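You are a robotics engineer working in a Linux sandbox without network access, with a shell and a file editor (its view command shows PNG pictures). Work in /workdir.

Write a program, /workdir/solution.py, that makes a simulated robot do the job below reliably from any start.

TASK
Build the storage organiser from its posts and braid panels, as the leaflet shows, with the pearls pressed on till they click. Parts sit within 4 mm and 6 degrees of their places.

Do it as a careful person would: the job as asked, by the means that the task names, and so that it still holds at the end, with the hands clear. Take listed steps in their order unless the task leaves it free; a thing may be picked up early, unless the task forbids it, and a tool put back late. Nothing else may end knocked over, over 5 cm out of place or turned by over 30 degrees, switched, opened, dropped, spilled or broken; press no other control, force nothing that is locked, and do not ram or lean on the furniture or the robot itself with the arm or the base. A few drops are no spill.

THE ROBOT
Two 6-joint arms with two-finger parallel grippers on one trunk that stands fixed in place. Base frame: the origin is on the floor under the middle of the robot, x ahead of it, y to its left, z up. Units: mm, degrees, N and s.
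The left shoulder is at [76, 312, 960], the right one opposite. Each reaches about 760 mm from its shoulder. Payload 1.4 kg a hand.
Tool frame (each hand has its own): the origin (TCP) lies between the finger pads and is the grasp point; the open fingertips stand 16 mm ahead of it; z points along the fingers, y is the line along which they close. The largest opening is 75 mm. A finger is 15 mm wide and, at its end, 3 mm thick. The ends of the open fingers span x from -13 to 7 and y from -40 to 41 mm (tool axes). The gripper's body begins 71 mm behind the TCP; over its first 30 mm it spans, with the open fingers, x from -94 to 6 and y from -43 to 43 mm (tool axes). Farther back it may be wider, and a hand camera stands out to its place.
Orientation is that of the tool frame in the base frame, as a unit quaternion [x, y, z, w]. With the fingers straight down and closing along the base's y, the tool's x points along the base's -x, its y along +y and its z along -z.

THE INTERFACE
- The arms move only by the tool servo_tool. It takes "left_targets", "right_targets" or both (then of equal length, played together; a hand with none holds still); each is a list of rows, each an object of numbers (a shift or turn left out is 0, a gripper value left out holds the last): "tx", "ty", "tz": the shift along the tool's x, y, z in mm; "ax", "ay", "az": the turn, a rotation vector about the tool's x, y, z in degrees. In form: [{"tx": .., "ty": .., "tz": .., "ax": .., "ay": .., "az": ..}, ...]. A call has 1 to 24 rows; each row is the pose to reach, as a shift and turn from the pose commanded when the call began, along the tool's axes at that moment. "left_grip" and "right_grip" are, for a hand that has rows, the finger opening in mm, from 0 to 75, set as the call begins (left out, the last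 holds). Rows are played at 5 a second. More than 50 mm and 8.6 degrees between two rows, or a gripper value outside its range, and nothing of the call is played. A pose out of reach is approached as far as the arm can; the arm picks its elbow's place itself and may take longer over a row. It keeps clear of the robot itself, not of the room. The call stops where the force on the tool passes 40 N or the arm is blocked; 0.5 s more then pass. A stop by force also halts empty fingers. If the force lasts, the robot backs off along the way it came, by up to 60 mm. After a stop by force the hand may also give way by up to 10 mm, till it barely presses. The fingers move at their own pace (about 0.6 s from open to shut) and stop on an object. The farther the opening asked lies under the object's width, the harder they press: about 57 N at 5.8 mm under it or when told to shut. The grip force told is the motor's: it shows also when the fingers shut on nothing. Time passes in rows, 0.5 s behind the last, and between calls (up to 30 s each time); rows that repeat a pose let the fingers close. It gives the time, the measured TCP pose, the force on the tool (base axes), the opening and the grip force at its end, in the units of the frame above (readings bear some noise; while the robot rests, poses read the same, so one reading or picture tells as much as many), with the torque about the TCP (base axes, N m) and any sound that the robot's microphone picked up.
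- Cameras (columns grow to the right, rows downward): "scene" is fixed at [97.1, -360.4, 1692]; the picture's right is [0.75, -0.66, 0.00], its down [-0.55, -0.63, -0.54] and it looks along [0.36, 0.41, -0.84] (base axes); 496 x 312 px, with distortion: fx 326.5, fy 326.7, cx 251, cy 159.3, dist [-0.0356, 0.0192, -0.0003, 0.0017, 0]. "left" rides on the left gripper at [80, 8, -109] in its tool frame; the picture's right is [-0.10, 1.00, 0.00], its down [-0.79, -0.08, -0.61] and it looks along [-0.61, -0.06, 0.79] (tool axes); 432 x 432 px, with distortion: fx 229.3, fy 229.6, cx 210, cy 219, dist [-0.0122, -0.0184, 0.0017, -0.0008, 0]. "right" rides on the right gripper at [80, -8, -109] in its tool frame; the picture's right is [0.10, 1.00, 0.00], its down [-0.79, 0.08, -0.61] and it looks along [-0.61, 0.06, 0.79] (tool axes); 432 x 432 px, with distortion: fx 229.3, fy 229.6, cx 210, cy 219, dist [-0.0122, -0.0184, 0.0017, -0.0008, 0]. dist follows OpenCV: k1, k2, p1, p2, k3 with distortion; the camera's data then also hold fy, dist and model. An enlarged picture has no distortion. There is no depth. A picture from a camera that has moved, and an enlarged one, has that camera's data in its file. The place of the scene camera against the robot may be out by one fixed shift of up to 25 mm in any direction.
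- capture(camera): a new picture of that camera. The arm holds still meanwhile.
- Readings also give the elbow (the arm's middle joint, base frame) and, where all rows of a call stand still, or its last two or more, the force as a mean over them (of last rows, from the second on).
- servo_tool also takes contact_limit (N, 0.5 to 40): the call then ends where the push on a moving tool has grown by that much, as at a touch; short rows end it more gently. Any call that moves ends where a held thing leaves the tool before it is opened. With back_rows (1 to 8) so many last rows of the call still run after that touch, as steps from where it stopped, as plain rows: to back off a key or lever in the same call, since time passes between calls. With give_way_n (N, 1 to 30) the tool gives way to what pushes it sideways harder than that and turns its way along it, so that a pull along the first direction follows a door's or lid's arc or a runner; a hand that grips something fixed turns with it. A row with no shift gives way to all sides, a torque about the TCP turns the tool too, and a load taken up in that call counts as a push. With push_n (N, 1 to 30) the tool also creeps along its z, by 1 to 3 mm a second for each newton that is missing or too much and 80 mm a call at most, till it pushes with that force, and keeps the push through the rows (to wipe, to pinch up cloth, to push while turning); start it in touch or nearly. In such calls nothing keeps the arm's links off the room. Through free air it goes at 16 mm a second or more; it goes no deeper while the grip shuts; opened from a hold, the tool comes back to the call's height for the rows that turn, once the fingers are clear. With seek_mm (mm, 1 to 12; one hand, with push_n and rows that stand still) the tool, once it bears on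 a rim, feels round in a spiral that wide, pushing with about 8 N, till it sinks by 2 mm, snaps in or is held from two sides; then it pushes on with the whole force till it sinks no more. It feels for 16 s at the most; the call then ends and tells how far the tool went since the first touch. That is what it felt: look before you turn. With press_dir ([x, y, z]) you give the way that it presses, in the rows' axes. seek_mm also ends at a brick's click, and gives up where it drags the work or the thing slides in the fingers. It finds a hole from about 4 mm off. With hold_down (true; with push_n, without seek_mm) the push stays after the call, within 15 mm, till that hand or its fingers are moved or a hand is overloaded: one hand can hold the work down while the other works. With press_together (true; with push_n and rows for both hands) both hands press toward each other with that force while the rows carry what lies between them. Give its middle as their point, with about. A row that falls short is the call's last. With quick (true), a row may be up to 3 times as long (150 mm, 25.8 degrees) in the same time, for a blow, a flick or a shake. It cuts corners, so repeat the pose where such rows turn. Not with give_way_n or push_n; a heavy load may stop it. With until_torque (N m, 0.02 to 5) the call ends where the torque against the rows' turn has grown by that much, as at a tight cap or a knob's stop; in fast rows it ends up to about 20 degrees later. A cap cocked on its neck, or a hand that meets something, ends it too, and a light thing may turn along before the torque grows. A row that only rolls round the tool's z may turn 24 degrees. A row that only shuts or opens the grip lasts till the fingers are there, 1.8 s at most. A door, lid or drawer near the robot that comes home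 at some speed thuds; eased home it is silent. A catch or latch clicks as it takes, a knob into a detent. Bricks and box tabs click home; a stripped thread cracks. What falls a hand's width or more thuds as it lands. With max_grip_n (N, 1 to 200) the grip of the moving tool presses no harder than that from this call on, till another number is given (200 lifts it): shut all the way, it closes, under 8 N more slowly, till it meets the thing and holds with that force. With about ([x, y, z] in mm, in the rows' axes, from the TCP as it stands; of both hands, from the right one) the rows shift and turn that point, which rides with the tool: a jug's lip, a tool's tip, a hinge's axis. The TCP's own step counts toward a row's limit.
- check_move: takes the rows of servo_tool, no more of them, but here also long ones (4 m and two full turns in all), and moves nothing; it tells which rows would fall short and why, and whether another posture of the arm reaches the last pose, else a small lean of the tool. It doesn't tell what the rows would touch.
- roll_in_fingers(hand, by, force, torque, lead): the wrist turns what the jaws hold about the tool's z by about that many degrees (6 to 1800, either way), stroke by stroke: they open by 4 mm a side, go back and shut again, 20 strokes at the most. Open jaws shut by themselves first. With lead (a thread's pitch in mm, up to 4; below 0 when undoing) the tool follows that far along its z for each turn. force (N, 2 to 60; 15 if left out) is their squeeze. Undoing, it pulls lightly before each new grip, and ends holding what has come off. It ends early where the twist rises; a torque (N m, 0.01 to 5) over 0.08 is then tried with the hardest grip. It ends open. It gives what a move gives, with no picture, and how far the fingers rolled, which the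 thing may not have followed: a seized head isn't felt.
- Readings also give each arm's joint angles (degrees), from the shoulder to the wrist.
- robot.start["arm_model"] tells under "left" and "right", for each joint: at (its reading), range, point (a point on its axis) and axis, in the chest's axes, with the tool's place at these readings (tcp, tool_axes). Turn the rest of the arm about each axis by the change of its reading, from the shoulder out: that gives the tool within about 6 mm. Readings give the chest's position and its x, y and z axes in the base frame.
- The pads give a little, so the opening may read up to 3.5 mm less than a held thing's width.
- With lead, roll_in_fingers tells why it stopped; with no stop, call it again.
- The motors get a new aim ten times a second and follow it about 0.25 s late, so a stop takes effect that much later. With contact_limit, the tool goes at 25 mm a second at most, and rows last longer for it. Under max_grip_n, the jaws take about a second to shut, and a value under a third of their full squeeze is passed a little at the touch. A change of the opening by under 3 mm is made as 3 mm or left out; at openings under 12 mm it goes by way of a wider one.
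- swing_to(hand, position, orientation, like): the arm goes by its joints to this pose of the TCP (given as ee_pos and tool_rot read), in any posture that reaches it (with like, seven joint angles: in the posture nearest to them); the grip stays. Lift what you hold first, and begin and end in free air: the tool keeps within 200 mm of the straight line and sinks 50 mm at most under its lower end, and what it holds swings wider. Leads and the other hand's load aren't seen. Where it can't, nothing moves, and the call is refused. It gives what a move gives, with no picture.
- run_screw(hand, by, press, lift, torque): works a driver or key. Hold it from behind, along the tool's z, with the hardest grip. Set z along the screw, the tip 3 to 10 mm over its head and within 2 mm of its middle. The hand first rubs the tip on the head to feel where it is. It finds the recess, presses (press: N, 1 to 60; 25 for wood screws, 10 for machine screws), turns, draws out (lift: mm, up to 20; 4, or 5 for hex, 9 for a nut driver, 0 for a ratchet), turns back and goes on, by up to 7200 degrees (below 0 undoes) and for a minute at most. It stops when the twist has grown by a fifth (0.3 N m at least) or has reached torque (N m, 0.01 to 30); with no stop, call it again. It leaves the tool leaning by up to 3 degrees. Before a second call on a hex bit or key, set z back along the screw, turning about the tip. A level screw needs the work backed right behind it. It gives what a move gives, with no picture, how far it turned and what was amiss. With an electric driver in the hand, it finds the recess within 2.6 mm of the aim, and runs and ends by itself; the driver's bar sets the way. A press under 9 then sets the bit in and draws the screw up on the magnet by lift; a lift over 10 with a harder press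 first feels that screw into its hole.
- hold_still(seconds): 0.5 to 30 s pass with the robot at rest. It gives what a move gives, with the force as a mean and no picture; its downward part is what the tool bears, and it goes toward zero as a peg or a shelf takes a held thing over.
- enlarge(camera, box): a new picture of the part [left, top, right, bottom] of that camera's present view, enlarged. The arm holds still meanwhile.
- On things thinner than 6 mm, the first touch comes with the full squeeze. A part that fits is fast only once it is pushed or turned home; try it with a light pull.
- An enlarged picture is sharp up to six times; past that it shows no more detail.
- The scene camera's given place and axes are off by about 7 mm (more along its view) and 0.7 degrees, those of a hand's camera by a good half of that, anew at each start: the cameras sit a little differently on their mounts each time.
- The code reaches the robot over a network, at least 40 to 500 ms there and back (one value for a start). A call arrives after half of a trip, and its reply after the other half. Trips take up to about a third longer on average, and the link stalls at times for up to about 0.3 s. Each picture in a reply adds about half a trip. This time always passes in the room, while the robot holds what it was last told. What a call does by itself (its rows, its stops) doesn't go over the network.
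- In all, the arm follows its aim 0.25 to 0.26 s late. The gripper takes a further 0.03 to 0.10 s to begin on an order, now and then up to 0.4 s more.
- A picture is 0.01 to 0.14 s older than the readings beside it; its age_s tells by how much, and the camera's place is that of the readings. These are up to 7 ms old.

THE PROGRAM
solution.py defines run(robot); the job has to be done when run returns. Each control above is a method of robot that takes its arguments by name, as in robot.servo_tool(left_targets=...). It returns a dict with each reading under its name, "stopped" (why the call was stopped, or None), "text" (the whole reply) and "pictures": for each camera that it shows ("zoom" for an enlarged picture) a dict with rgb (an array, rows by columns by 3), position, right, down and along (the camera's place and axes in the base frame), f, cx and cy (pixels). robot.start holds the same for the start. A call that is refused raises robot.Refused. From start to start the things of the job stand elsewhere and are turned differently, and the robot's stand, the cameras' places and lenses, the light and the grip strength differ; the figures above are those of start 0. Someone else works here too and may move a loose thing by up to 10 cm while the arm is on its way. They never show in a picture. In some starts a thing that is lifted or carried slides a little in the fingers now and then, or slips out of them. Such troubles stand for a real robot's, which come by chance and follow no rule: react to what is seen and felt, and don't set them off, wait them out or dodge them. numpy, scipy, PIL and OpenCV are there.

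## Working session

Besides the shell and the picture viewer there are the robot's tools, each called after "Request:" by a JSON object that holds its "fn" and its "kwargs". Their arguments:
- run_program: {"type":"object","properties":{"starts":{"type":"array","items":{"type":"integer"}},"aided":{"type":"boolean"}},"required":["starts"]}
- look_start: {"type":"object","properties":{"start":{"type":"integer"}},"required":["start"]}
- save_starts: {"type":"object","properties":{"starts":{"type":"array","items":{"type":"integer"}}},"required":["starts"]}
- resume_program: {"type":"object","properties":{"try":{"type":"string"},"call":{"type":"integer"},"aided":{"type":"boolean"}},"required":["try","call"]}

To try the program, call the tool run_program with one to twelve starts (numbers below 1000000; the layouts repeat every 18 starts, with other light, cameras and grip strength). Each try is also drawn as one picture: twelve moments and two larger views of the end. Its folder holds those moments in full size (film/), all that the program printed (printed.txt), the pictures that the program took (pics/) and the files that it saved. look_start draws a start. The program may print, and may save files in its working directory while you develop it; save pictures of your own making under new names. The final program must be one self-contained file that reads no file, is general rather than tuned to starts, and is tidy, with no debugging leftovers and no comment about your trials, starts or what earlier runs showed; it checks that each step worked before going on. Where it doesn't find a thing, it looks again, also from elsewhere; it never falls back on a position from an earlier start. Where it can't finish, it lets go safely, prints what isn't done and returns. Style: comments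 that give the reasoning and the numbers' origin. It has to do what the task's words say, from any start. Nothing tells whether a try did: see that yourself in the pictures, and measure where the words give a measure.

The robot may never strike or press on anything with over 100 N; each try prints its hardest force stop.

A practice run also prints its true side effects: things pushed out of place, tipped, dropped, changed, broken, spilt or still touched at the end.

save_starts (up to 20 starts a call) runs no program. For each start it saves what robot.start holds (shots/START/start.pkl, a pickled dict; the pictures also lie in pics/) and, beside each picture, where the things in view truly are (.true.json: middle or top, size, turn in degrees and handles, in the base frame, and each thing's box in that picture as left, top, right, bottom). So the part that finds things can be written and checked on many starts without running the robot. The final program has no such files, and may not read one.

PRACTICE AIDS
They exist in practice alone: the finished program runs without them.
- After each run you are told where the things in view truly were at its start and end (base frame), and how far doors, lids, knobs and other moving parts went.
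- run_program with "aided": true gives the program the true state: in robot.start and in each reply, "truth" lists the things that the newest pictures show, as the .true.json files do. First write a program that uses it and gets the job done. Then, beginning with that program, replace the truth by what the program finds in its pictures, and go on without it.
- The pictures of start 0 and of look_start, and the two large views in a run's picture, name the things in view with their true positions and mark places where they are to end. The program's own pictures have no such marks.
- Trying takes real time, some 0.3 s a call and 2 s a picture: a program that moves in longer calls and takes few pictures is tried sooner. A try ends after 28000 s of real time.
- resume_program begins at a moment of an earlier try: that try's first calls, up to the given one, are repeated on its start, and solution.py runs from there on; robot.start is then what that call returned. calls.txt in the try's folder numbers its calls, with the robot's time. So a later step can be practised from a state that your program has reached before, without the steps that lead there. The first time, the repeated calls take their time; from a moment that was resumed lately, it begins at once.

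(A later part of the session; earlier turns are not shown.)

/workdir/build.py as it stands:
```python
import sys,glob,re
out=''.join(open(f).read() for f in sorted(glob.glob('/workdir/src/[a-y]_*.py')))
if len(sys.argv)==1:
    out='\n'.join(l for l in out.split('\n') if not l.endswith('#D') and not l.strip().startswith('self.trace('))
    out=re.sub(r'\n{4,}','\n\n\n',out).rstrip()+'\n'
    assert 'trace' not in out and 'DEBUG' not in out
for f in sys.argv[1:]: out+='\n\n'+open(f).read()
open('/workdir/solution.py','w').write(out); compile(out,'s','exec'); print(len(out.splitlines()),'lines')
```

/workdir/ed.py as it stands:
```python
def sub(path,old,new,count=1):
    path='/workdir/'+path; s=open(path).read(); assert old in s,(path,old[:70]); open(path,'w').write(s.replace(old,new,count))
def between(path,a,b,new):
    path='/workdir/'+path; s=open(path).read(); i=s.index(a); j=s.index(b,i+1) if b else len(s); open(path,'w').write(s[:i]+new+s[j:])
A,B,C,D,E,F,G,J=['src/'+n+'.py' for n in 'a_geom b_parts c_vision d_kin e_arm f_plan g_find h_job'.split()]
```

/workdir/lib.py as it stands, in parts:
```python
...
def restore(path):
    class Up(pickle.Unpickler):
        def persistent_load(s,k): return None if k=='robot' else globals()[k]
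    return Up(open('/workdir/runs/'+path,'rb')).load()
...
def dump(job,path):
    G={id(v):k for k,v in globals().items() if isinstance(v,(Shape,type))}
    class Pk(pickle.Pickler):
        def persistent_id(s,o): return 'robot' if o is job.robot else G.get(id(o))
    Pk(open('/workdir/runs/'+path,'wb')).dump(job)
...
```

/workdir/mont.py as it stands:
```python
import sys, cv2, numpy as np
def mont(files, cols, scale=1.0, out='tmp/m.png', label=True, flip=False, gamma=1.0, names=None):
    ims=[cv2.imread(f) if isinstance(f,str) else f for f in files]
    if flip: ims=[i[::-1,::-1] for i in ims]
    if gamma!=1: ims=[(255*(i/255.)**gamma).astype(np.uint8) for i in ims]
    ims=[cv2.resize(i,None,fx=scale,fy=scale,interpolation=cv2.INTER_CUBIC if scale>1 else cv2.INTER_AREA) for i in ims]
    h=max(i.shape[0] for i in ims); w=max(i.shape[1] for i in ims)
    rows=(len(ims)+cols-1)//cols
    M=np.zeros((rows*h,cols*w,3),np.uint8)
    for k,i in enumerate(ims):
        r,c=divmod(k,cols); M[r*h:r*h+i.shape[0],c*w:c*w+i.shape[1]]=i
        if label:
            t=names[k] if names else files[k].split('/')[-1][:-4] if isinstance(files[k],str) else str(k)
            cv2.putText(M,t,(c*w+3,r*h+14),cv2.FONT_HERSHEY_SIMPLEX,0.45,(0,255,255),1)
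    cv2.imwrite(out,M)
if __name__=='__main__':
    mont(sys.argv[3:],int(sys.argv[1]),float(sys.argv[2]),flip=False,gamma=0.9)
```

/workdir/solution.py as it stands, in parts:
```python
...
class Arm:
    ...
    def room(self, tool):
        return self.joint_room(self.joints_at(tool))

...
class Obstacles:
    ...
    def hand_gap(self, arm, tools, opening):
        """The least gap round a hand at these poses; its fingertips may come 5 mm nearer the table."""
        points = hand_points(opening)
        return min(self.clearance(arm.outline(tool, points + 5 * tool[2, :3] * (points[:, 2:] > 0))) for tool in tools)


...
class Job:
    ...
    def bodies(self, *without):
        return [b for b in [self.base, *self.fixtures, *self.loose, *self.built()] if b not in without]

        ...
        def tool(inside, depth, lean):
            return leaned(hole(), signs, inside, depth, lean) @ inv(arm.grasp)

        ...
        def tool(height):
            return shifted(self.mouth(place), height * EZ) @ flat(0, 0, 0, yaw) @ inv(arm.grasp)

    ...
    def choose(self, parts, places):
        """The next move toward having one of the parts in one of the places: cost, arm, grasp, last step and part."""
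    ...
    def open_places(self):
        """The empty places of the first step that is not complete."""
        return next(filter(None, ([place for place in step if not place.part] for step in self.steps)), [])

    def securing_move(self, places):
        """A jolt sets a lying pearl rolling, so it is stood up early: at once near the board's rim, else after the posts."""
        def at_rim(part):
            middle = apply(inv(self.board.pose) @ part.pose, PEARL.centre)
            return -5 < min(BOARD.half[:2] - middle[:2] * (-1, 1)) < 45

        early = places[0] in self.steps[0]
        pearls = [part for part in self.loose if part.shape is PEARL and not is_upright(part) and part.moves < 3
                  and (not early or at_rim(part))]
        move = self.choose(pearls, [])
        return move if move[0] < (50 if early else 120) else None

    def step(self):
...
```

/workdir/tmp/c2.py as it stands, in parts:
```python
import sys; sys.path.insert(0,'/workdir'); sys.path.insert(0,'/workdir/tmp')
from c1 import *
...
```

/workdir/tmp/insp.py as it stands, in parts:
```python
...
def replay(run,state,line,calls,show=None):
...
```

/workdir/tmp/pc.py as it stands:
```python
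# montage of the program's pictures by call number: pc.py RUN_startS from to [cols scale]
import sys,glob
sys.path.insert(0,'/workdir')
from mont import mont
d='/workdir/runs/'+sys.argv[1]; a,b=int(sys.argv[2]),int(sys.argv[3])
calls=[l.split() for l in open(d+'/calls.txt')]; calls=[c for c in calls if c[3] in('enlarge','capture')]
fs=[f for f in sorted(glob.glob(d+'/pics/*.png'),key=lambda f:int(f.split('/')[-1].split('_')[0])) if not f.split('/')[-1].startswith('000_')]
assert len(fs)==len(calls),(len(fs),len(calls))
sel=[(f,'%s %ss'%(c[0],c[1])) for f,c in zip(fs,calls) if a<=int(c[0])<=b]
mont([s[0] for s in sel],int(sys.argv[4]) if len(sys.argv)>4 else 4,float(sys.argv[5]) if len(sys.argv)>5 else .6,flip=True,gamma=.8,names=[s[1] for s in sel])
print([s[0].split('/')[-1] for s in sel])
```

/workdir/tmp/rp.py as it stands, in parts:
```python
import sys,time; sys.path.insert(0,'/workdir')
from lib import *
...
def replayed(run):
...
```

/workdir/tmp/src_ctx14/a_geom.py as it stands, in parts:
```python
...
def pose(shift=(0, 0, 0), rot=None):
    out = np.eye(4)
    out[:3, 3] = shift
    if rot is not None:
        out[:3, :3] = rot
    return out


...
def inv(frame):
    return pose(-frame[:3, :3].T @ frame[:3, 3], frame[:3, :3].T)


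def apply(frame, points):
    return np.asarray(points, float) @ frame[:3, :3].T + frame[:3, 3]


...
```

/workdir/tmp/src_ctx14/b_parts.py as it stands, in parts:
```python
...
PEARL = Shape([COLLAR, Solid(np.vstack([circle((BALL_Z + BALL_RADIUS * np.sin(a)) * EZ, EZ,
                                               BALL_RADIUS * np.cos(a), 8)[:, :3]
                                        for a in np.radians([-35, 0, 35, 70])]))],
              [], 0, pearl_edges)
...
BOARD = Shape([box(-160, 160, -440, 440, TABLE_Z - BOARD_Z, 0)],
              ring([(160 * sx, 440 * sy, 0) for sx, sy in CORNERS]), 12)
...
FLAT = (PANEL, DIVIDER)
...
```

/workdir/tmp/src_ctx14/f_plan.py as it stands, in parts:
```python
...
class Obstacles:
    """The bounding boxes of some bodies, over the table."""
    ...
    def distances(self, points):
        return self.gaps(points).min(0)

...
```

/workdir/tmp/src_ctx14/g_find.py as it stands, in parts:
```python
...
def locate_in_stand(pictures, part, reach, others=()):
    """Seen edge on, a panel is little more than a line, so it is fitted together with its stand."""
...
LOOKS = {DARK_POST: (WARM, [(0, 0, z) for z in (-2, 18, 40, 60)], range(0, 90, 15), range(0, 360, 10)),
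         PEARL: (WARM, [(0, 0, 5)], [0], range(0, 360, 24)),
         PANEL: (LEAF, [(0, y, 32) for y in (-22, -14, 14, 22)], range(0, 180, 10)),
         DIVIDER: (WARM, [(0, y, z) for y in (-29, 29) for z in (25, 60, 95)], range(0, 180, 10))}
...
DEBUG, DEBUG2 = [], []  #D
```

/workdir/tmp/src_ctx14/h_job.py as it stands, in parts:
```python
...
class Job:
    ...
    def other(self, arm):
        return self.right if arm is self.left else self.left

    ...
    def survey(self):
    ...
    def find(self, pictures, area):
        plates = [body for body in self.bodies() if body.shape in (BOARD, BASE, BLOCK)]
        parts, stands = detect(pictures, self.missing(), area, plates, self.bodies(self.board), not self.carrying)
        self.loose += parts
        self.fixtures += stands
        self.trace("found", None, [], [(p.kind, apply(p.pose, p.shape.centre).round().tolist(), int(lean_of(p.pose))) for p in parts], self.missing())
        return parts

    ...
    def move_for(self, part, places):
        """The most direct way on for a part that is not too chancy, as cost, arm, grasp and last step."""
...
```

```bash
cd /workdir; sed -n '/^def unlikeness/,$p' src/g_find.py; sed -n '/    def find(self/,/    def search_table/p' src/h_job.py | head -75; cat > tmp/r4.py <<'E'
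import sys,time; sys.path.insert(0,'/workdir'); sys.path.insert(0,'/workdir/tmp')
from rp import *
job,Q=replayed(sys.argv[1]); find=Job.find
def f(self,pictures,area):
    pickle.dump(([p.call for p in pictures],[p.side for p in pictures],area),open('tmp/args99.pkl','wb')); dump(self,sys.argv[1]+'/before.pkl')
    DEBUG2.clear(); r=find(self,pictures,area)
    for d in DEBUG2:
        if d[4]: print(d[0],d[1],d[2].round(),d[3] and d[3].kind,[(a[0],a[1],a[2],a[3]) for a in d[4][:5]])
    print([(b.kind,b.pose[:3,3].round()) for b in self.loose if b.shape in FLAT]); sys.exit()
Job.find=f
job.survey()
E
python3 tmp/r4.py 046_start99 | cut -c1-330
```

```text
def unlikeness(pictures, part, others):
    """What a fit loses where a part lacks its colours: the leaves, the divider's even wood, a collar's gold."""
    good, total = 0, 12
    for picture in pictures:
        eye = unit(apply(inv(part.pose), picture.camera[:3, 3]))
        if part.shape is PANEL:
            vivid, count = picture.leaf_match(part, np.zeros((1, 3)), others)
            good, total = good + vivid[0], total + count
        elif part.shape is PEARL:
            collar = circle(4 * EZ, EZ, COLLAR_RADIUS, 24)[:, :3]
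            gold = colours([picture], part, collar[collar[:, :2] @ eye[:2] > 3], others)[1:, 1]
            good, total = good + np.sum(gold > 0.35), total + len(gold)
        elif part.shape is DIVIDER and abs(eye[0]) > 0.25:
            face = colours([picture], part, grid(30, 10, EY, EZ) + (PANEL_THICK * np.sign(eye[0]), 0, 40), others)[1:].sum(1)
            if len(face):
                good, total = good + np.sum((abs(face - np.median(face)) < 0.2) & (face > 0.2)), total + len(face)
    # The share that a true part shows at least in good light, and how much falling short of it counts.
    usual, weight = {PANEL: (0.6, 0.4), PEARL: (0.4, 0.6), DIVIDER: (0.85, 2)}.get(part.shape, (0, 0))
    return weight * max(0, usual - good / total)


def identify(pictures, spot, shapes, plates, others, fallen, untouched):
    """The part that best explains a tinted spot, or None."""
    found, known, support = [], Obstacles(others), Obstacles(plates)
    for shape in shapes:
        if fallen:
            ways = [[frame] for frame in tumbled(pictures, shape, spot, plates, others)]
        else:
            # A post that has dropped may lie with one end on a plate, and a pearl may be propped on a plate's edge.
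            leans = (0,) if shape in FLAT else (0, 90) if untouched or shape is PEARL else (0, 90, 78, 102)
            ways = [candidates(pictures, shape, lean, spot, level) for lean in leans
                    for level in levels(plates, spot, 8 if lean % 90 == 0 else 50)]
            if shape is PEARL and len(near := levels(plates, spot, 24)) > 1:
                ways += [candidates(pictures, shape, lean, spot, min(near)) for lean in (25, 45)]
        shifts = np.vstack([grid(6, 3) + z * EZ for z in (-4, 0, 4)]) if fallen else grid(9, 2.25)
        for frames in ways:
            frames = [frame for frame in frames if known.distances(apply(frame, LOOKS[shape][1])).min() > -4 * fallen
                      and (untouched or fallen or -5 < support.rest_gap(apply(frame, shape.skin())) < 3)]
            if frames:
                body = Body(shape, frames[0])
                found.append((search(pictures[:4], body, frames, shifts, 3 + fallen, others), body))
    found.sort(key=lambda entry: -entry[0])
    found = [(settle(pictures, body, others, fallen), body) for score, body in found[:3 + 3 * fallen]
             if score > max(0.2, 0.75 * found[0][0])]
    DEBUG[:] = [(a, b, unlikeness(pictures, b, others)) for a, b in found]  #D
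    if not untouched:
        # Rope and the built frame have edges all over, so a stray part has to show its colours too.
        found = [(share - unlikeness(pictures, body, others), body) for share, body in found]
    share, body = max(found, key=lambda entry: entry[0], default=(0, None))
    if share > 0.5 - 0.06 * fallen and known.distances(apply(body.pose, LOOKS[body.shape][1])).min() > (-2 if fallen else 2):
        return body
    return None


def colours(pictures, part, marks, others):
    """Red over green and green over blue (as logarithms) at points of a part, in each picture that shows them."""
    points, seen = apply(part.pose, marks), [(99, 99, 99)]
    for picture in pictures:
        uv = picture.project(points)
        seen += list(picture.sample(uv)[picture.inside(uv) & ~picture.hidden(points, others)])
    return -np.diff(np.log(np.array(seen) + 10))


def shade(pictures, part, others):
    """Above zero for a light post or a red panel, below it for a dark post or a green panel."""
    if part.shape is PANEL:
        face = colours(pictures, part, grid(28, 2, EY, EZ, 10) + 32 * EZ, others)
        return np.percentile(face[:, 0], (4, 96)).sum() - 0.15
    # Light wood is yellower than dark wood, and the stud is gold.
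    wood, stud = (np.median(np.diff(colours(pictures, part, np.outer(heights, EZ), others)))
                  for heights in (range(5, 64, 6), (69, 71, 73)))
    return wood + stud / 2 - 0.15


KINDS = {DARK_POST: ("dark post", "light post"), PANEL: ("green panel", "red panel"),
         PEARL: ("pearl",), DIVIDER: ("divider",)}


def detect(pictures, wanted, area, plates, known, untouched):
    """Looks over an area (level points) for parts of the wanted kinds; returns them and any new stands.

    While the kit is untouched, a flat part that is upright is in a stand.
    """
    parts, stands = [], []
    if any(SHAPES[kind] is PANEL for kind in wanted):
        pictures = [picture.bleached([body for body in known if body.shape is PANEL]) for picture in pictures]
    for tint, heights, fallen in ((WARM, [8] if untouched else [8, 23], False), (LEAF, [33], False),
                                  (LEAF, [5, 19, 33, 47, 61, 85], True), (BROAD, [6, 24, 48, 85], True)):
        spots = np.vstack([area * (1, 1, 0) + (BOARD_Z + height) * EZ for height in heights])
        # Leaves are rare enough that one clear sight of a fallen panel's is worth following up.
        score, rare = None, fallen and tint == LEAF
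        least = 0.03 if rare else 0.12
        for _ in range(12 if fallen else 200):
            shapes = [shape for shape, kinds in KINDS.items()
                      if sum(map(wanted.count, kinds)) > sum(part.shape is shape for part in parts)
                      and (tint == WARM or shape is (PANEL if tint == LEAF else DIVIDER))]
            if not shapes:
                break
            others = known + parts + stands
            if score is None:
                score = votes(pictures, spots, others if rare else ())[:, tint]
                spots, score = spots[score > 0.8 * least], score[score > 0.8 * least]
                near = cKDTree(spots).query_ball_point(spots, 6.5)
                score = np.array([score[k].sum() / 9 for k in near]) * (Obstacles(others).distances(spots) > 6)
            if not len(score) or score.max() < least:
                break
            spot = spots[score.argmax()]
            score[np.linalg.norm(spots - spot, axis=1) < 16] = 0
            clear = clearest(pictures, spot, others)
            part = identify(clear, spot, shapes, plates, others, fallen, untouched and not fallen)
            DEBUG2.append((tint, fallen, spot, part, [(round(float(a), 2), KINDS[b.shape][0][:5], int(lean_of(b.pose) > 45), round(float(c), 2), apply(b.pose, b.shape.centre).round()) for a, b, c in DEBUG]))  #D
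            if part:
                part.shade = shade(clear, part, others) if len(KINDS[part.shape]) > 1 else 0
            if part and (part.shape is not PANEL or KINDS[PANEL][int(part.shade > 0)] in wanted):
                parts.append(part)
                new = [part]
                if part.shape in FLAT and untouched and not fallen:
                    part.stand = Body(STAND, flat(*part.pose[:3, 3], yaw_of(part.pose)))
                    stands.append(part.stand)
                    new.append(part.stand)
                    locate_in_stand(clear, part, 6, others)
                # What lies behind the new part only seemed tinted.
                behind = (score > least) & (np.linalg.norm(spots - spot, axis=1) < 170)
                score[behind] = np.minimum(score[behind], votes(pictures, spots[behind], others + new)[:, tint])
                score[Obstacles(new).distances(spots) < 8] = 0
    for shape, kinds in KINDS.items():
        alike = sorted((part for part in parts if part.shape is shape), key=lambda part: part.shade)
        first = np.clip(sum(part.shade < 0 for part in alike), len(alike) - wanted.count(kinds[-1]), wanted.count(kinds[0]))
        for index, part in enumerate(alike):
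            part.kind = kinds[0 if index < first else -1]
            part.shape = SHAPES[part.kind]
    return parts, stands


DEBUG, DEBUG2 = [], []  #D


    def find(self, pictures, area):
        plates = [body for body in self.bodies() if body.shape in (BOARD, BASE, BLOCK)]
        parts, stands = detect(pictures, self.missing(), area, plates, self.bodies(self.board), not self.carrying)
        self.loose += parts
        self.fixtures += stands
        self.trace("found", None, [], [(p.kind, apply(p.pose, p.shape.centre).round().tolist(), int(lean_of(p.pose))) for p in parts], self.missing())
        return parts

    def views_of(self, arm, centre, azimuths):
        """A whole and an enlarged picture of a spot from each azimuth, counted from the shoulder; None is from above."""
        self.park(self.other(arm))
        back, pictures = unit((arm.shoulder - centre) * (1, 1, 0)), []
        for azimuth in azimuths:
            eye = (60 * back + 290 * EZ if azimuth is None
                   else (190 - abs(azimuth) / 2) * turn((0, 0, azimuth)) @ back + 245 * EZ)
            with contextlib.suppress(Trouble):      # the view from wherever the hand has got to will do
                self.go(arm, aimed(arm, centre + eye, centre), 75)
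            pictures += [arm.look(), arm.look(centre, 250)]
        return pictures

    def look_round(self, centre, farther=True):
        """Looks at a spot from four sides, forgets the parts that have gone from there, and seeks the missing ones."""
        centre = np.r_[centre[:2], BOARD_Z]
        arm, other = sorted(self.arms, key=lambda arm: np.linalg.norm(centre - arm.shoulder) + 1000 * bool(arm.held))
        pictures = self.views_of(arm, centre, (-55, 0, 55, None))
        by_base = np.linalg.norm(self.base.pose[:3, 3] - centre) < 190
        if by_base:
            self.find_base(pictures[-2::-2])
        for part in list(self.loose):
            middle, before = apply(part.pose, part.shape.centre), part.pose
            clear = clearest(pictures, middle, self.bodies(part))
            aside = np.linalg.norm((middle - centre)[:2])
            if aside < 160 and len(clear) > 3:
                search(clear[:3], part, [before], grid(9, 1.5), 1.5, self.bodies(part))
                gone = settle(clear, part, self.bodies(part), is_fallen(part)) < 0.45 - 0.07 * is_fallen(part)
            else:
                gone = aside < 45 and not part.stand      # what is looked at and cannot be seen is not believed in
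            if gone:
                self.trace("gone", clear[:2], [part], part.kind, middle)
                self.loose.remove(part)
        distance = np.abs(self.table() - centre).max(1)
        self.find(pictures, self.table()[distance < 135])
        if by_base and self.missing() and not other.held:
            # Behind the organiser a part is hidden, or shows only its shaded side.
            more = self.views_of(arm, centre, (100, -100)) + self.views_of(other, centre, (-55, 0, 55))
            self.find(more, self.table()[distance < 135]) or self.find(pictures + more, self.table()[distance < 135])
        # What shows only at the rim of the pictures is believed once it has been looked at in its turn.
        rumours = self.find(pictures, self.table()[(distance > 125) & (distance < 240)]) if farther else []
        self.loose = [part for part in self.loose if part not in rumours]
        for part in rumours:
            self.look_round(apply(part.pose, part.shape.centre), farther=False)

    def search_table(self):
0 False [607. 249. 757.] light post [(0.78, 'dark ', 0, 0.0), (0.33, 'dark ', 1, 0.0)]
0 False [413. 148. 757.] light post [(0.77, 'dark ', 0, 0.0)]
0 False [497. 343. 757.] pearl [(0.58, 'pearl', 1, 0.0)]
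0 False [ 539. -382.  757.] divider [(0.57, 'divid', 0, 0.03)]
0 False [274. 203. 757.] light post [(0.85, 'dark ', 0, 0.0)]
0 False [288. 307. 757.] pearl [(0.66, 'pearl', 1, 0.0)]
0 False [376. 289. 757.] light post [(0.81, 'dark ', 0, 0.0)]
0 False [346.  10. 757.] pearl [(0.68, 'pearl', 1, 0.0)]
0 False [437. 340. 757.] dark post [(0.79, 'dark ', 0, 0.0)]
0 False [292.  83. 757.] pearl [(0.74, 'pearl', 1, 0.0)]
0 False [411. 232. 757.] None [(0.36, 'dark ', 0, 0.0)]
0 False [ 454. -429.  757.] red panel [(0.62, 'green', 0, 0.09), (0.58, 'dark ', 1, 0.0)]
0 False [ 457. -305.  757.] green panel [(0.65, 'green', 0, 0.03)]
0 False [ 522. -226.  757.] red panel [(0.62, 'green', 0, 0.02), (0.43, 'dark ', 1, 0.0)]
0 False [ 394. -431.  757.] green panel [(0.67, 'green', 0, 0.07), (0.48, 'dark ', 1, 0.0)]
0 False [ 326. -426.  757.] dark post [(0.54, 'dark ', 1, 0.0)]
0 False [ 393. -255.  757.] red panel [(0.63, 'green', 0, 0.03)]
0 False [ 336. -342.  757.] red panel [(0.58, 'green', 0, 0.12)]
[('divider', array([ 528., -391.,  749.])), ('red panel', array([ 464., -389.,  750.])), ('green panel', array([ 466., -264.,  749.])), ('red panel', array([ 531., -264.,  749.])), ('green panel', array([ 398., -388.,  750.])), ('red panel', array([ 400., -262.,  748.])), ('red panel', array([ 333., -387.,  750.]))]
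```

```bash
cd /workdir; cat > tmp/e2.py <<'E'
import sys; sys.path.insert(0,'/workdir')
from ed import *
sub(G,"""                    locate_in_stand(clear, part, 6, others)
""","""                    locate_in_stand(clear, part, 6, others)
                    # A stand looks much like a lying post, and may have been taken for one.
                    parts = [other for other in parts if other.shape in FLAT or
                             Obstacles(new).distances(apply(other.pose, LOOKS[other.shape][1])).min() > 0]
""")
E
python3 tmp/e2.py; (python3 tmp/r4.py 046_start99 > tmp/o99.txt 2>&1 &  cat > tmp/r5.py <<'E'
import sys,time; sys.path.insert(0,'/workdir')
from lib import *
job=restore('046_start102/replay.pkl'); print(job.slide_to is not None)
for p in job.loose:
    if p.shape is PEARL:
        m=job.move_for(p,[]); middle=apply(inv(job.board.pose) @ p.pose, PEARL.centre)
        print(apply(p.pose,PEARL.centre).round(),p.pose[:3,2],'rim',min(BOARD.half[:2] - middle[:2] * (-1, 1)).round(),'cost',m[0], m[3].__name__ if len(m)>1 else None)
E
python3 tmp/r5.py; wait); cut -c1-200 tmp/o99.txt | tail -12; python3 tmp/pc.py 046_start102 90 312 8 0.42;  cp tmp/m.png tmp/m102.png
```

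```text
True
[376. 159. 761.] [ 0.98 -0.17  0.04] rim 78.0 cost 80.58055373226935 set_down
[310. 324. 759.] [0.89 0.46 0.03] rim 12.0 cost 67.56299570390316 set_down
[377. 372. 759.] [-0.58 -0.82  0.02] rim 80.0 cost 24.153318666467293 set_down
[333. 181. 759.] [ 0.85 -0.53  0.03] rim 35.0 cost 92.91143265704048 set_down
0 False [437. 340. 757.] dark post [(0.79, 'dark ', 0, 0.0)]
0 False [292.  83. 757.] pearl [(0.74, 'pearl', 1, 0.0)]
0 False [411. 232. 757.] None [(0.36, 'dark ', 0, 0.0)]
0 False [ 454. -429.  757.] red panel [(0.62, 'green', 0, 0.09), (0.58, 'dark ', 1, 0.0)]
0 False [ 457. -305.  757.] green panel [(0.65, 'green', 0, 0.03)]
0 False [ 522. -226.  757.] red panel [(0.62, 'green', 0, 0.02), (0.43, 'dark ', 1, 0.0)]
0 False [ 394. -431.  757.] green panel [(0.67, 'green', 0, 0.07), (0.48, 'dark ', 1, 0.0)]
0 False [ 326. -426.  757.]  [(0.54, 'dark ', 1, 0.0)]
0 False [ 393. -255.  757.] red panel [(0.63, 'green', 0, 0.03)]
0 False [ 336. -342.  757.] red panel [(0.58, 'green', 0, 0.12)]
0 False [427. 236. 757.] light post [(0.78, 'dark ', 0, 0.0)]
[('divider', array([ 528., -391.,  749.])), ('red panel', array([ 464., -389.,  750.])), ('green panel', array([ 466., -264.,  749.])), ('red panel', array([ 531., -264.,  749.])), ('green panel', arr
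['107_zoom.png', '117_zoom.png', '119_zoom.png', '127_zoom.png', '137_zoom.png', '157_zoom.png', '177_zoom.png', '195_zoom.png', '211_zoom.png', '216_zoom.png', '228_zoom.png', '229_zoom.png', '231_zoom.png', '232_zoom.png', '240_zoom.png', '241_zoom.png', '250_zoom.png', '259_zoom.png', '261_zoom.png', '270_zoom.png', '277_zoom.png', '285_zoom.png', '287_zoom.png', '295_zoom.png', '302_zoom.png', '313_zoom.png', '315_zoom.png', '324_zoom.png', '332_zoom.png', '342_zoom.png', '344_zoom.png', '353_zoom.png']
```

View /workdir/tmp/m102.png

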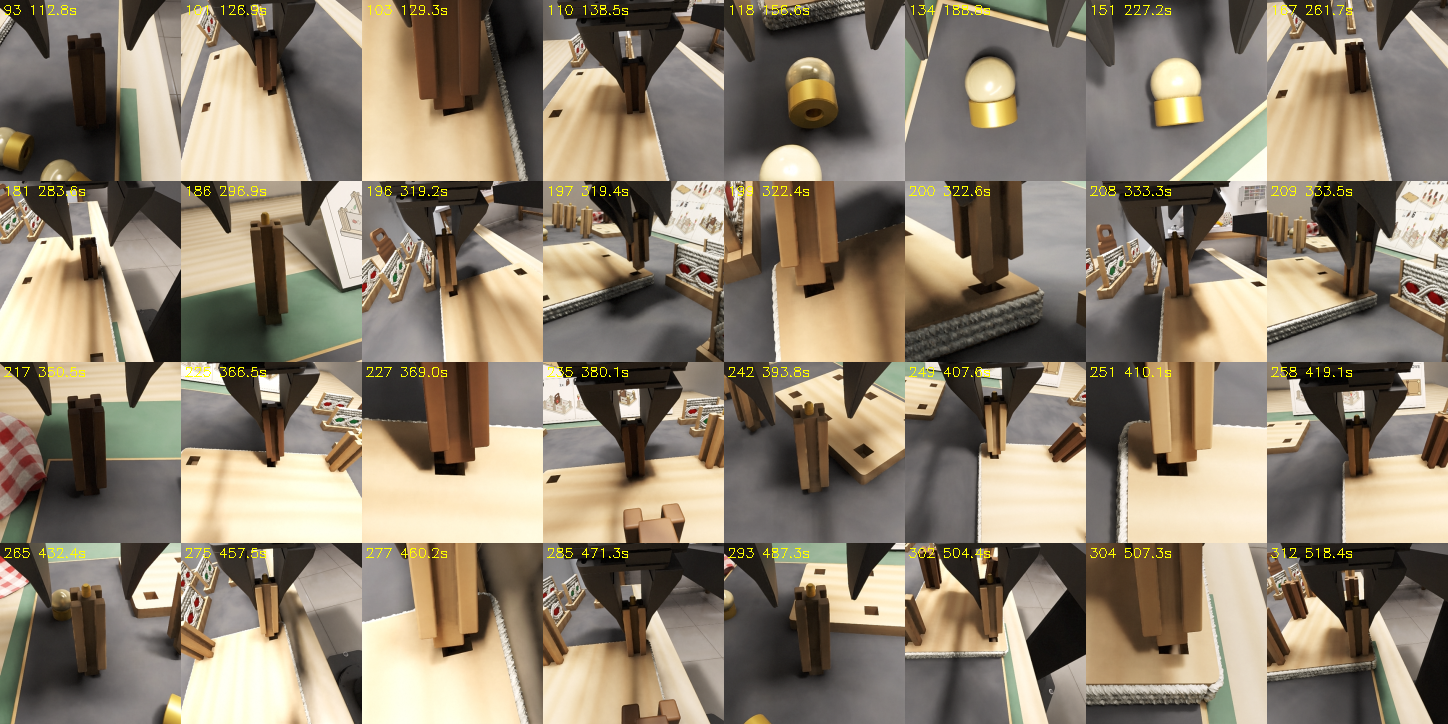

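```bash
cd /workdir; cat > tmp/e3.py <<'E'
import sys; sys.path.insert(0,'/workdir')
from ed import *
sub(J,"""        def at_rim(part):
            middle = apply(inv(self.board.pose) @ part.pose, PEARL.centre)
            return -5 < min(BOARD.half[:2] - middle[:2] * (-1, 1)) < 45
""","""        def to_rim(part):
            middle = apply(inv(self.board.pose) @ part.pose, PEARL.centre)
            return min(BOARD.half[:2] - middle[:2] * (-1, 1))
""")
sub(J,"""                  and (not early or at_rim(part))]
        move = self.choose(pearls, [])
        return move if move[0] < (50 if early else 120) else None
""","""                  and (not early or -5 < to_rim(part) < 45)]
        move = self.choose(pearls, [])
        # Among the loose posts a grasp is chancier, but the nearer the rim, the more that is worth it.
        return move if move[0] < 120 and not (early and move[0] > 95 - to_rim(move[-1])) else None
""")
E
python3 tmp/e3.py; python3 build.py; python3 tmp/unused.py; cp solution.py tmp/plain_047.py; diff tmp/plain_046.py solution.py; cat > tmp/r6.py <<'E'
import sys,time; sys.path.insert(0,'/workdir')
from lib import *
job=restore('046_start102/replay.pkl')
m=job.securing_move(job.open_places()); print(m and (m[0],m[-1].pose[:3,3].round(),m[2].tool.round(2),m[2].width,m[2].skew,m[2].opening, Obstacles(job.bodies(m[-1])).hand_gap(m[1],[m[2].tool],m[2].opening), m[1].room(m[2].tool)))
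job.loose=[p for p in job.loose if p.shape is not PEARL]; print(job.securing_move(job.open_places()))
E
python3 tmp/r6.py; for s in 95 104; do timeout 60 python3 tmp/rp.py 046_start$s | cut -c1-520 & done; wait
```

```text
2684 lines
unused def run
long lines []
1671a1672,1674
>                     # A stand looks much like a lying post, and may have been taken for one.
>                     parts = [other for other in parts if other.shape in FLAT or
>                              Obstacles(new).distances(apply(other.pose, LOOKS[other.shape][1])).min() > 0]
2556c2559
<         def at_rim(part):
---
>         def to_rim(part):
2558c2561
<             return -5 < min(BOARD.half[:2] - middle[:2] * (-1, 1)) < 45
---
>             return min(BOARD.half[:2] - middle[:2] * (-1, 1))
2562c2565
<                   and (not early or at_rim(part))]
---
>                   and (not early or -5 < to_rim(part) < 45)]
2564c2567,2568
<         return move if move[0] < (50 if early else 120) else None
---
>         # Among the loose posts a grasp is chancier, but the nearer the rim, the more that is worth it.
>         return move if move[0] < 120 and not (early and move[0] > 95 - to_rim(move[-1])) else None
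(np.float64(67.56299570390316), array([297., 317., 759.]), array([[ -0.7 ,  -0.67,  -0.25, 312.48],
       [ -0.63,   0.74,  -0.23, 325.64],
       [  0.34,   0.  ,  -0.94, 769.05],
       [  0.  ,   0.  ,   0.  ,   1.  ]]), 23, 15, 52.5, np.float64(4.934413273652151), np.float64(30.954101075172588))
None
find [5, 28, 58, 87, 39, 74] [('pearl', [499, 359, 760], 88), ('pearl', [638, 177, 748], 87), ('light', [634, 265, 782], 0), ('pearl', [330, 321, 758], 87), ('light', [316, 204, 791], 0), ('light', [348, 113, 791], 0), ('dark ', [611, -4, 785], 0), ('light', [383, 183, 792], 0), ('pearl', [407, 135, 758], 89), ('dark ', [537, 316, 788], 0)] []
board [458.42 -47.36 749.  ] -0.23162553609084235
find [5, 28, 58, 87, 39, 74] [('pearl', [574, 494, 757], 89), ('light', [455, 494, 793], 0), ('pearl', [313, 305, 760], 88), ('light', [358, 465, 793], 0), ('light', [508, 483, 792], 0), ('light', [333, 202, 791], 0), ('pearl', [714, 371, 753], 0), ('dark ', [377, 198, 787], 0), ('pearl', [658, 482, 754], 90), ('dark ', [401, 325, 786], 0)] []
board [456.64  99.87 749.  ] -0.5962587856134709
```

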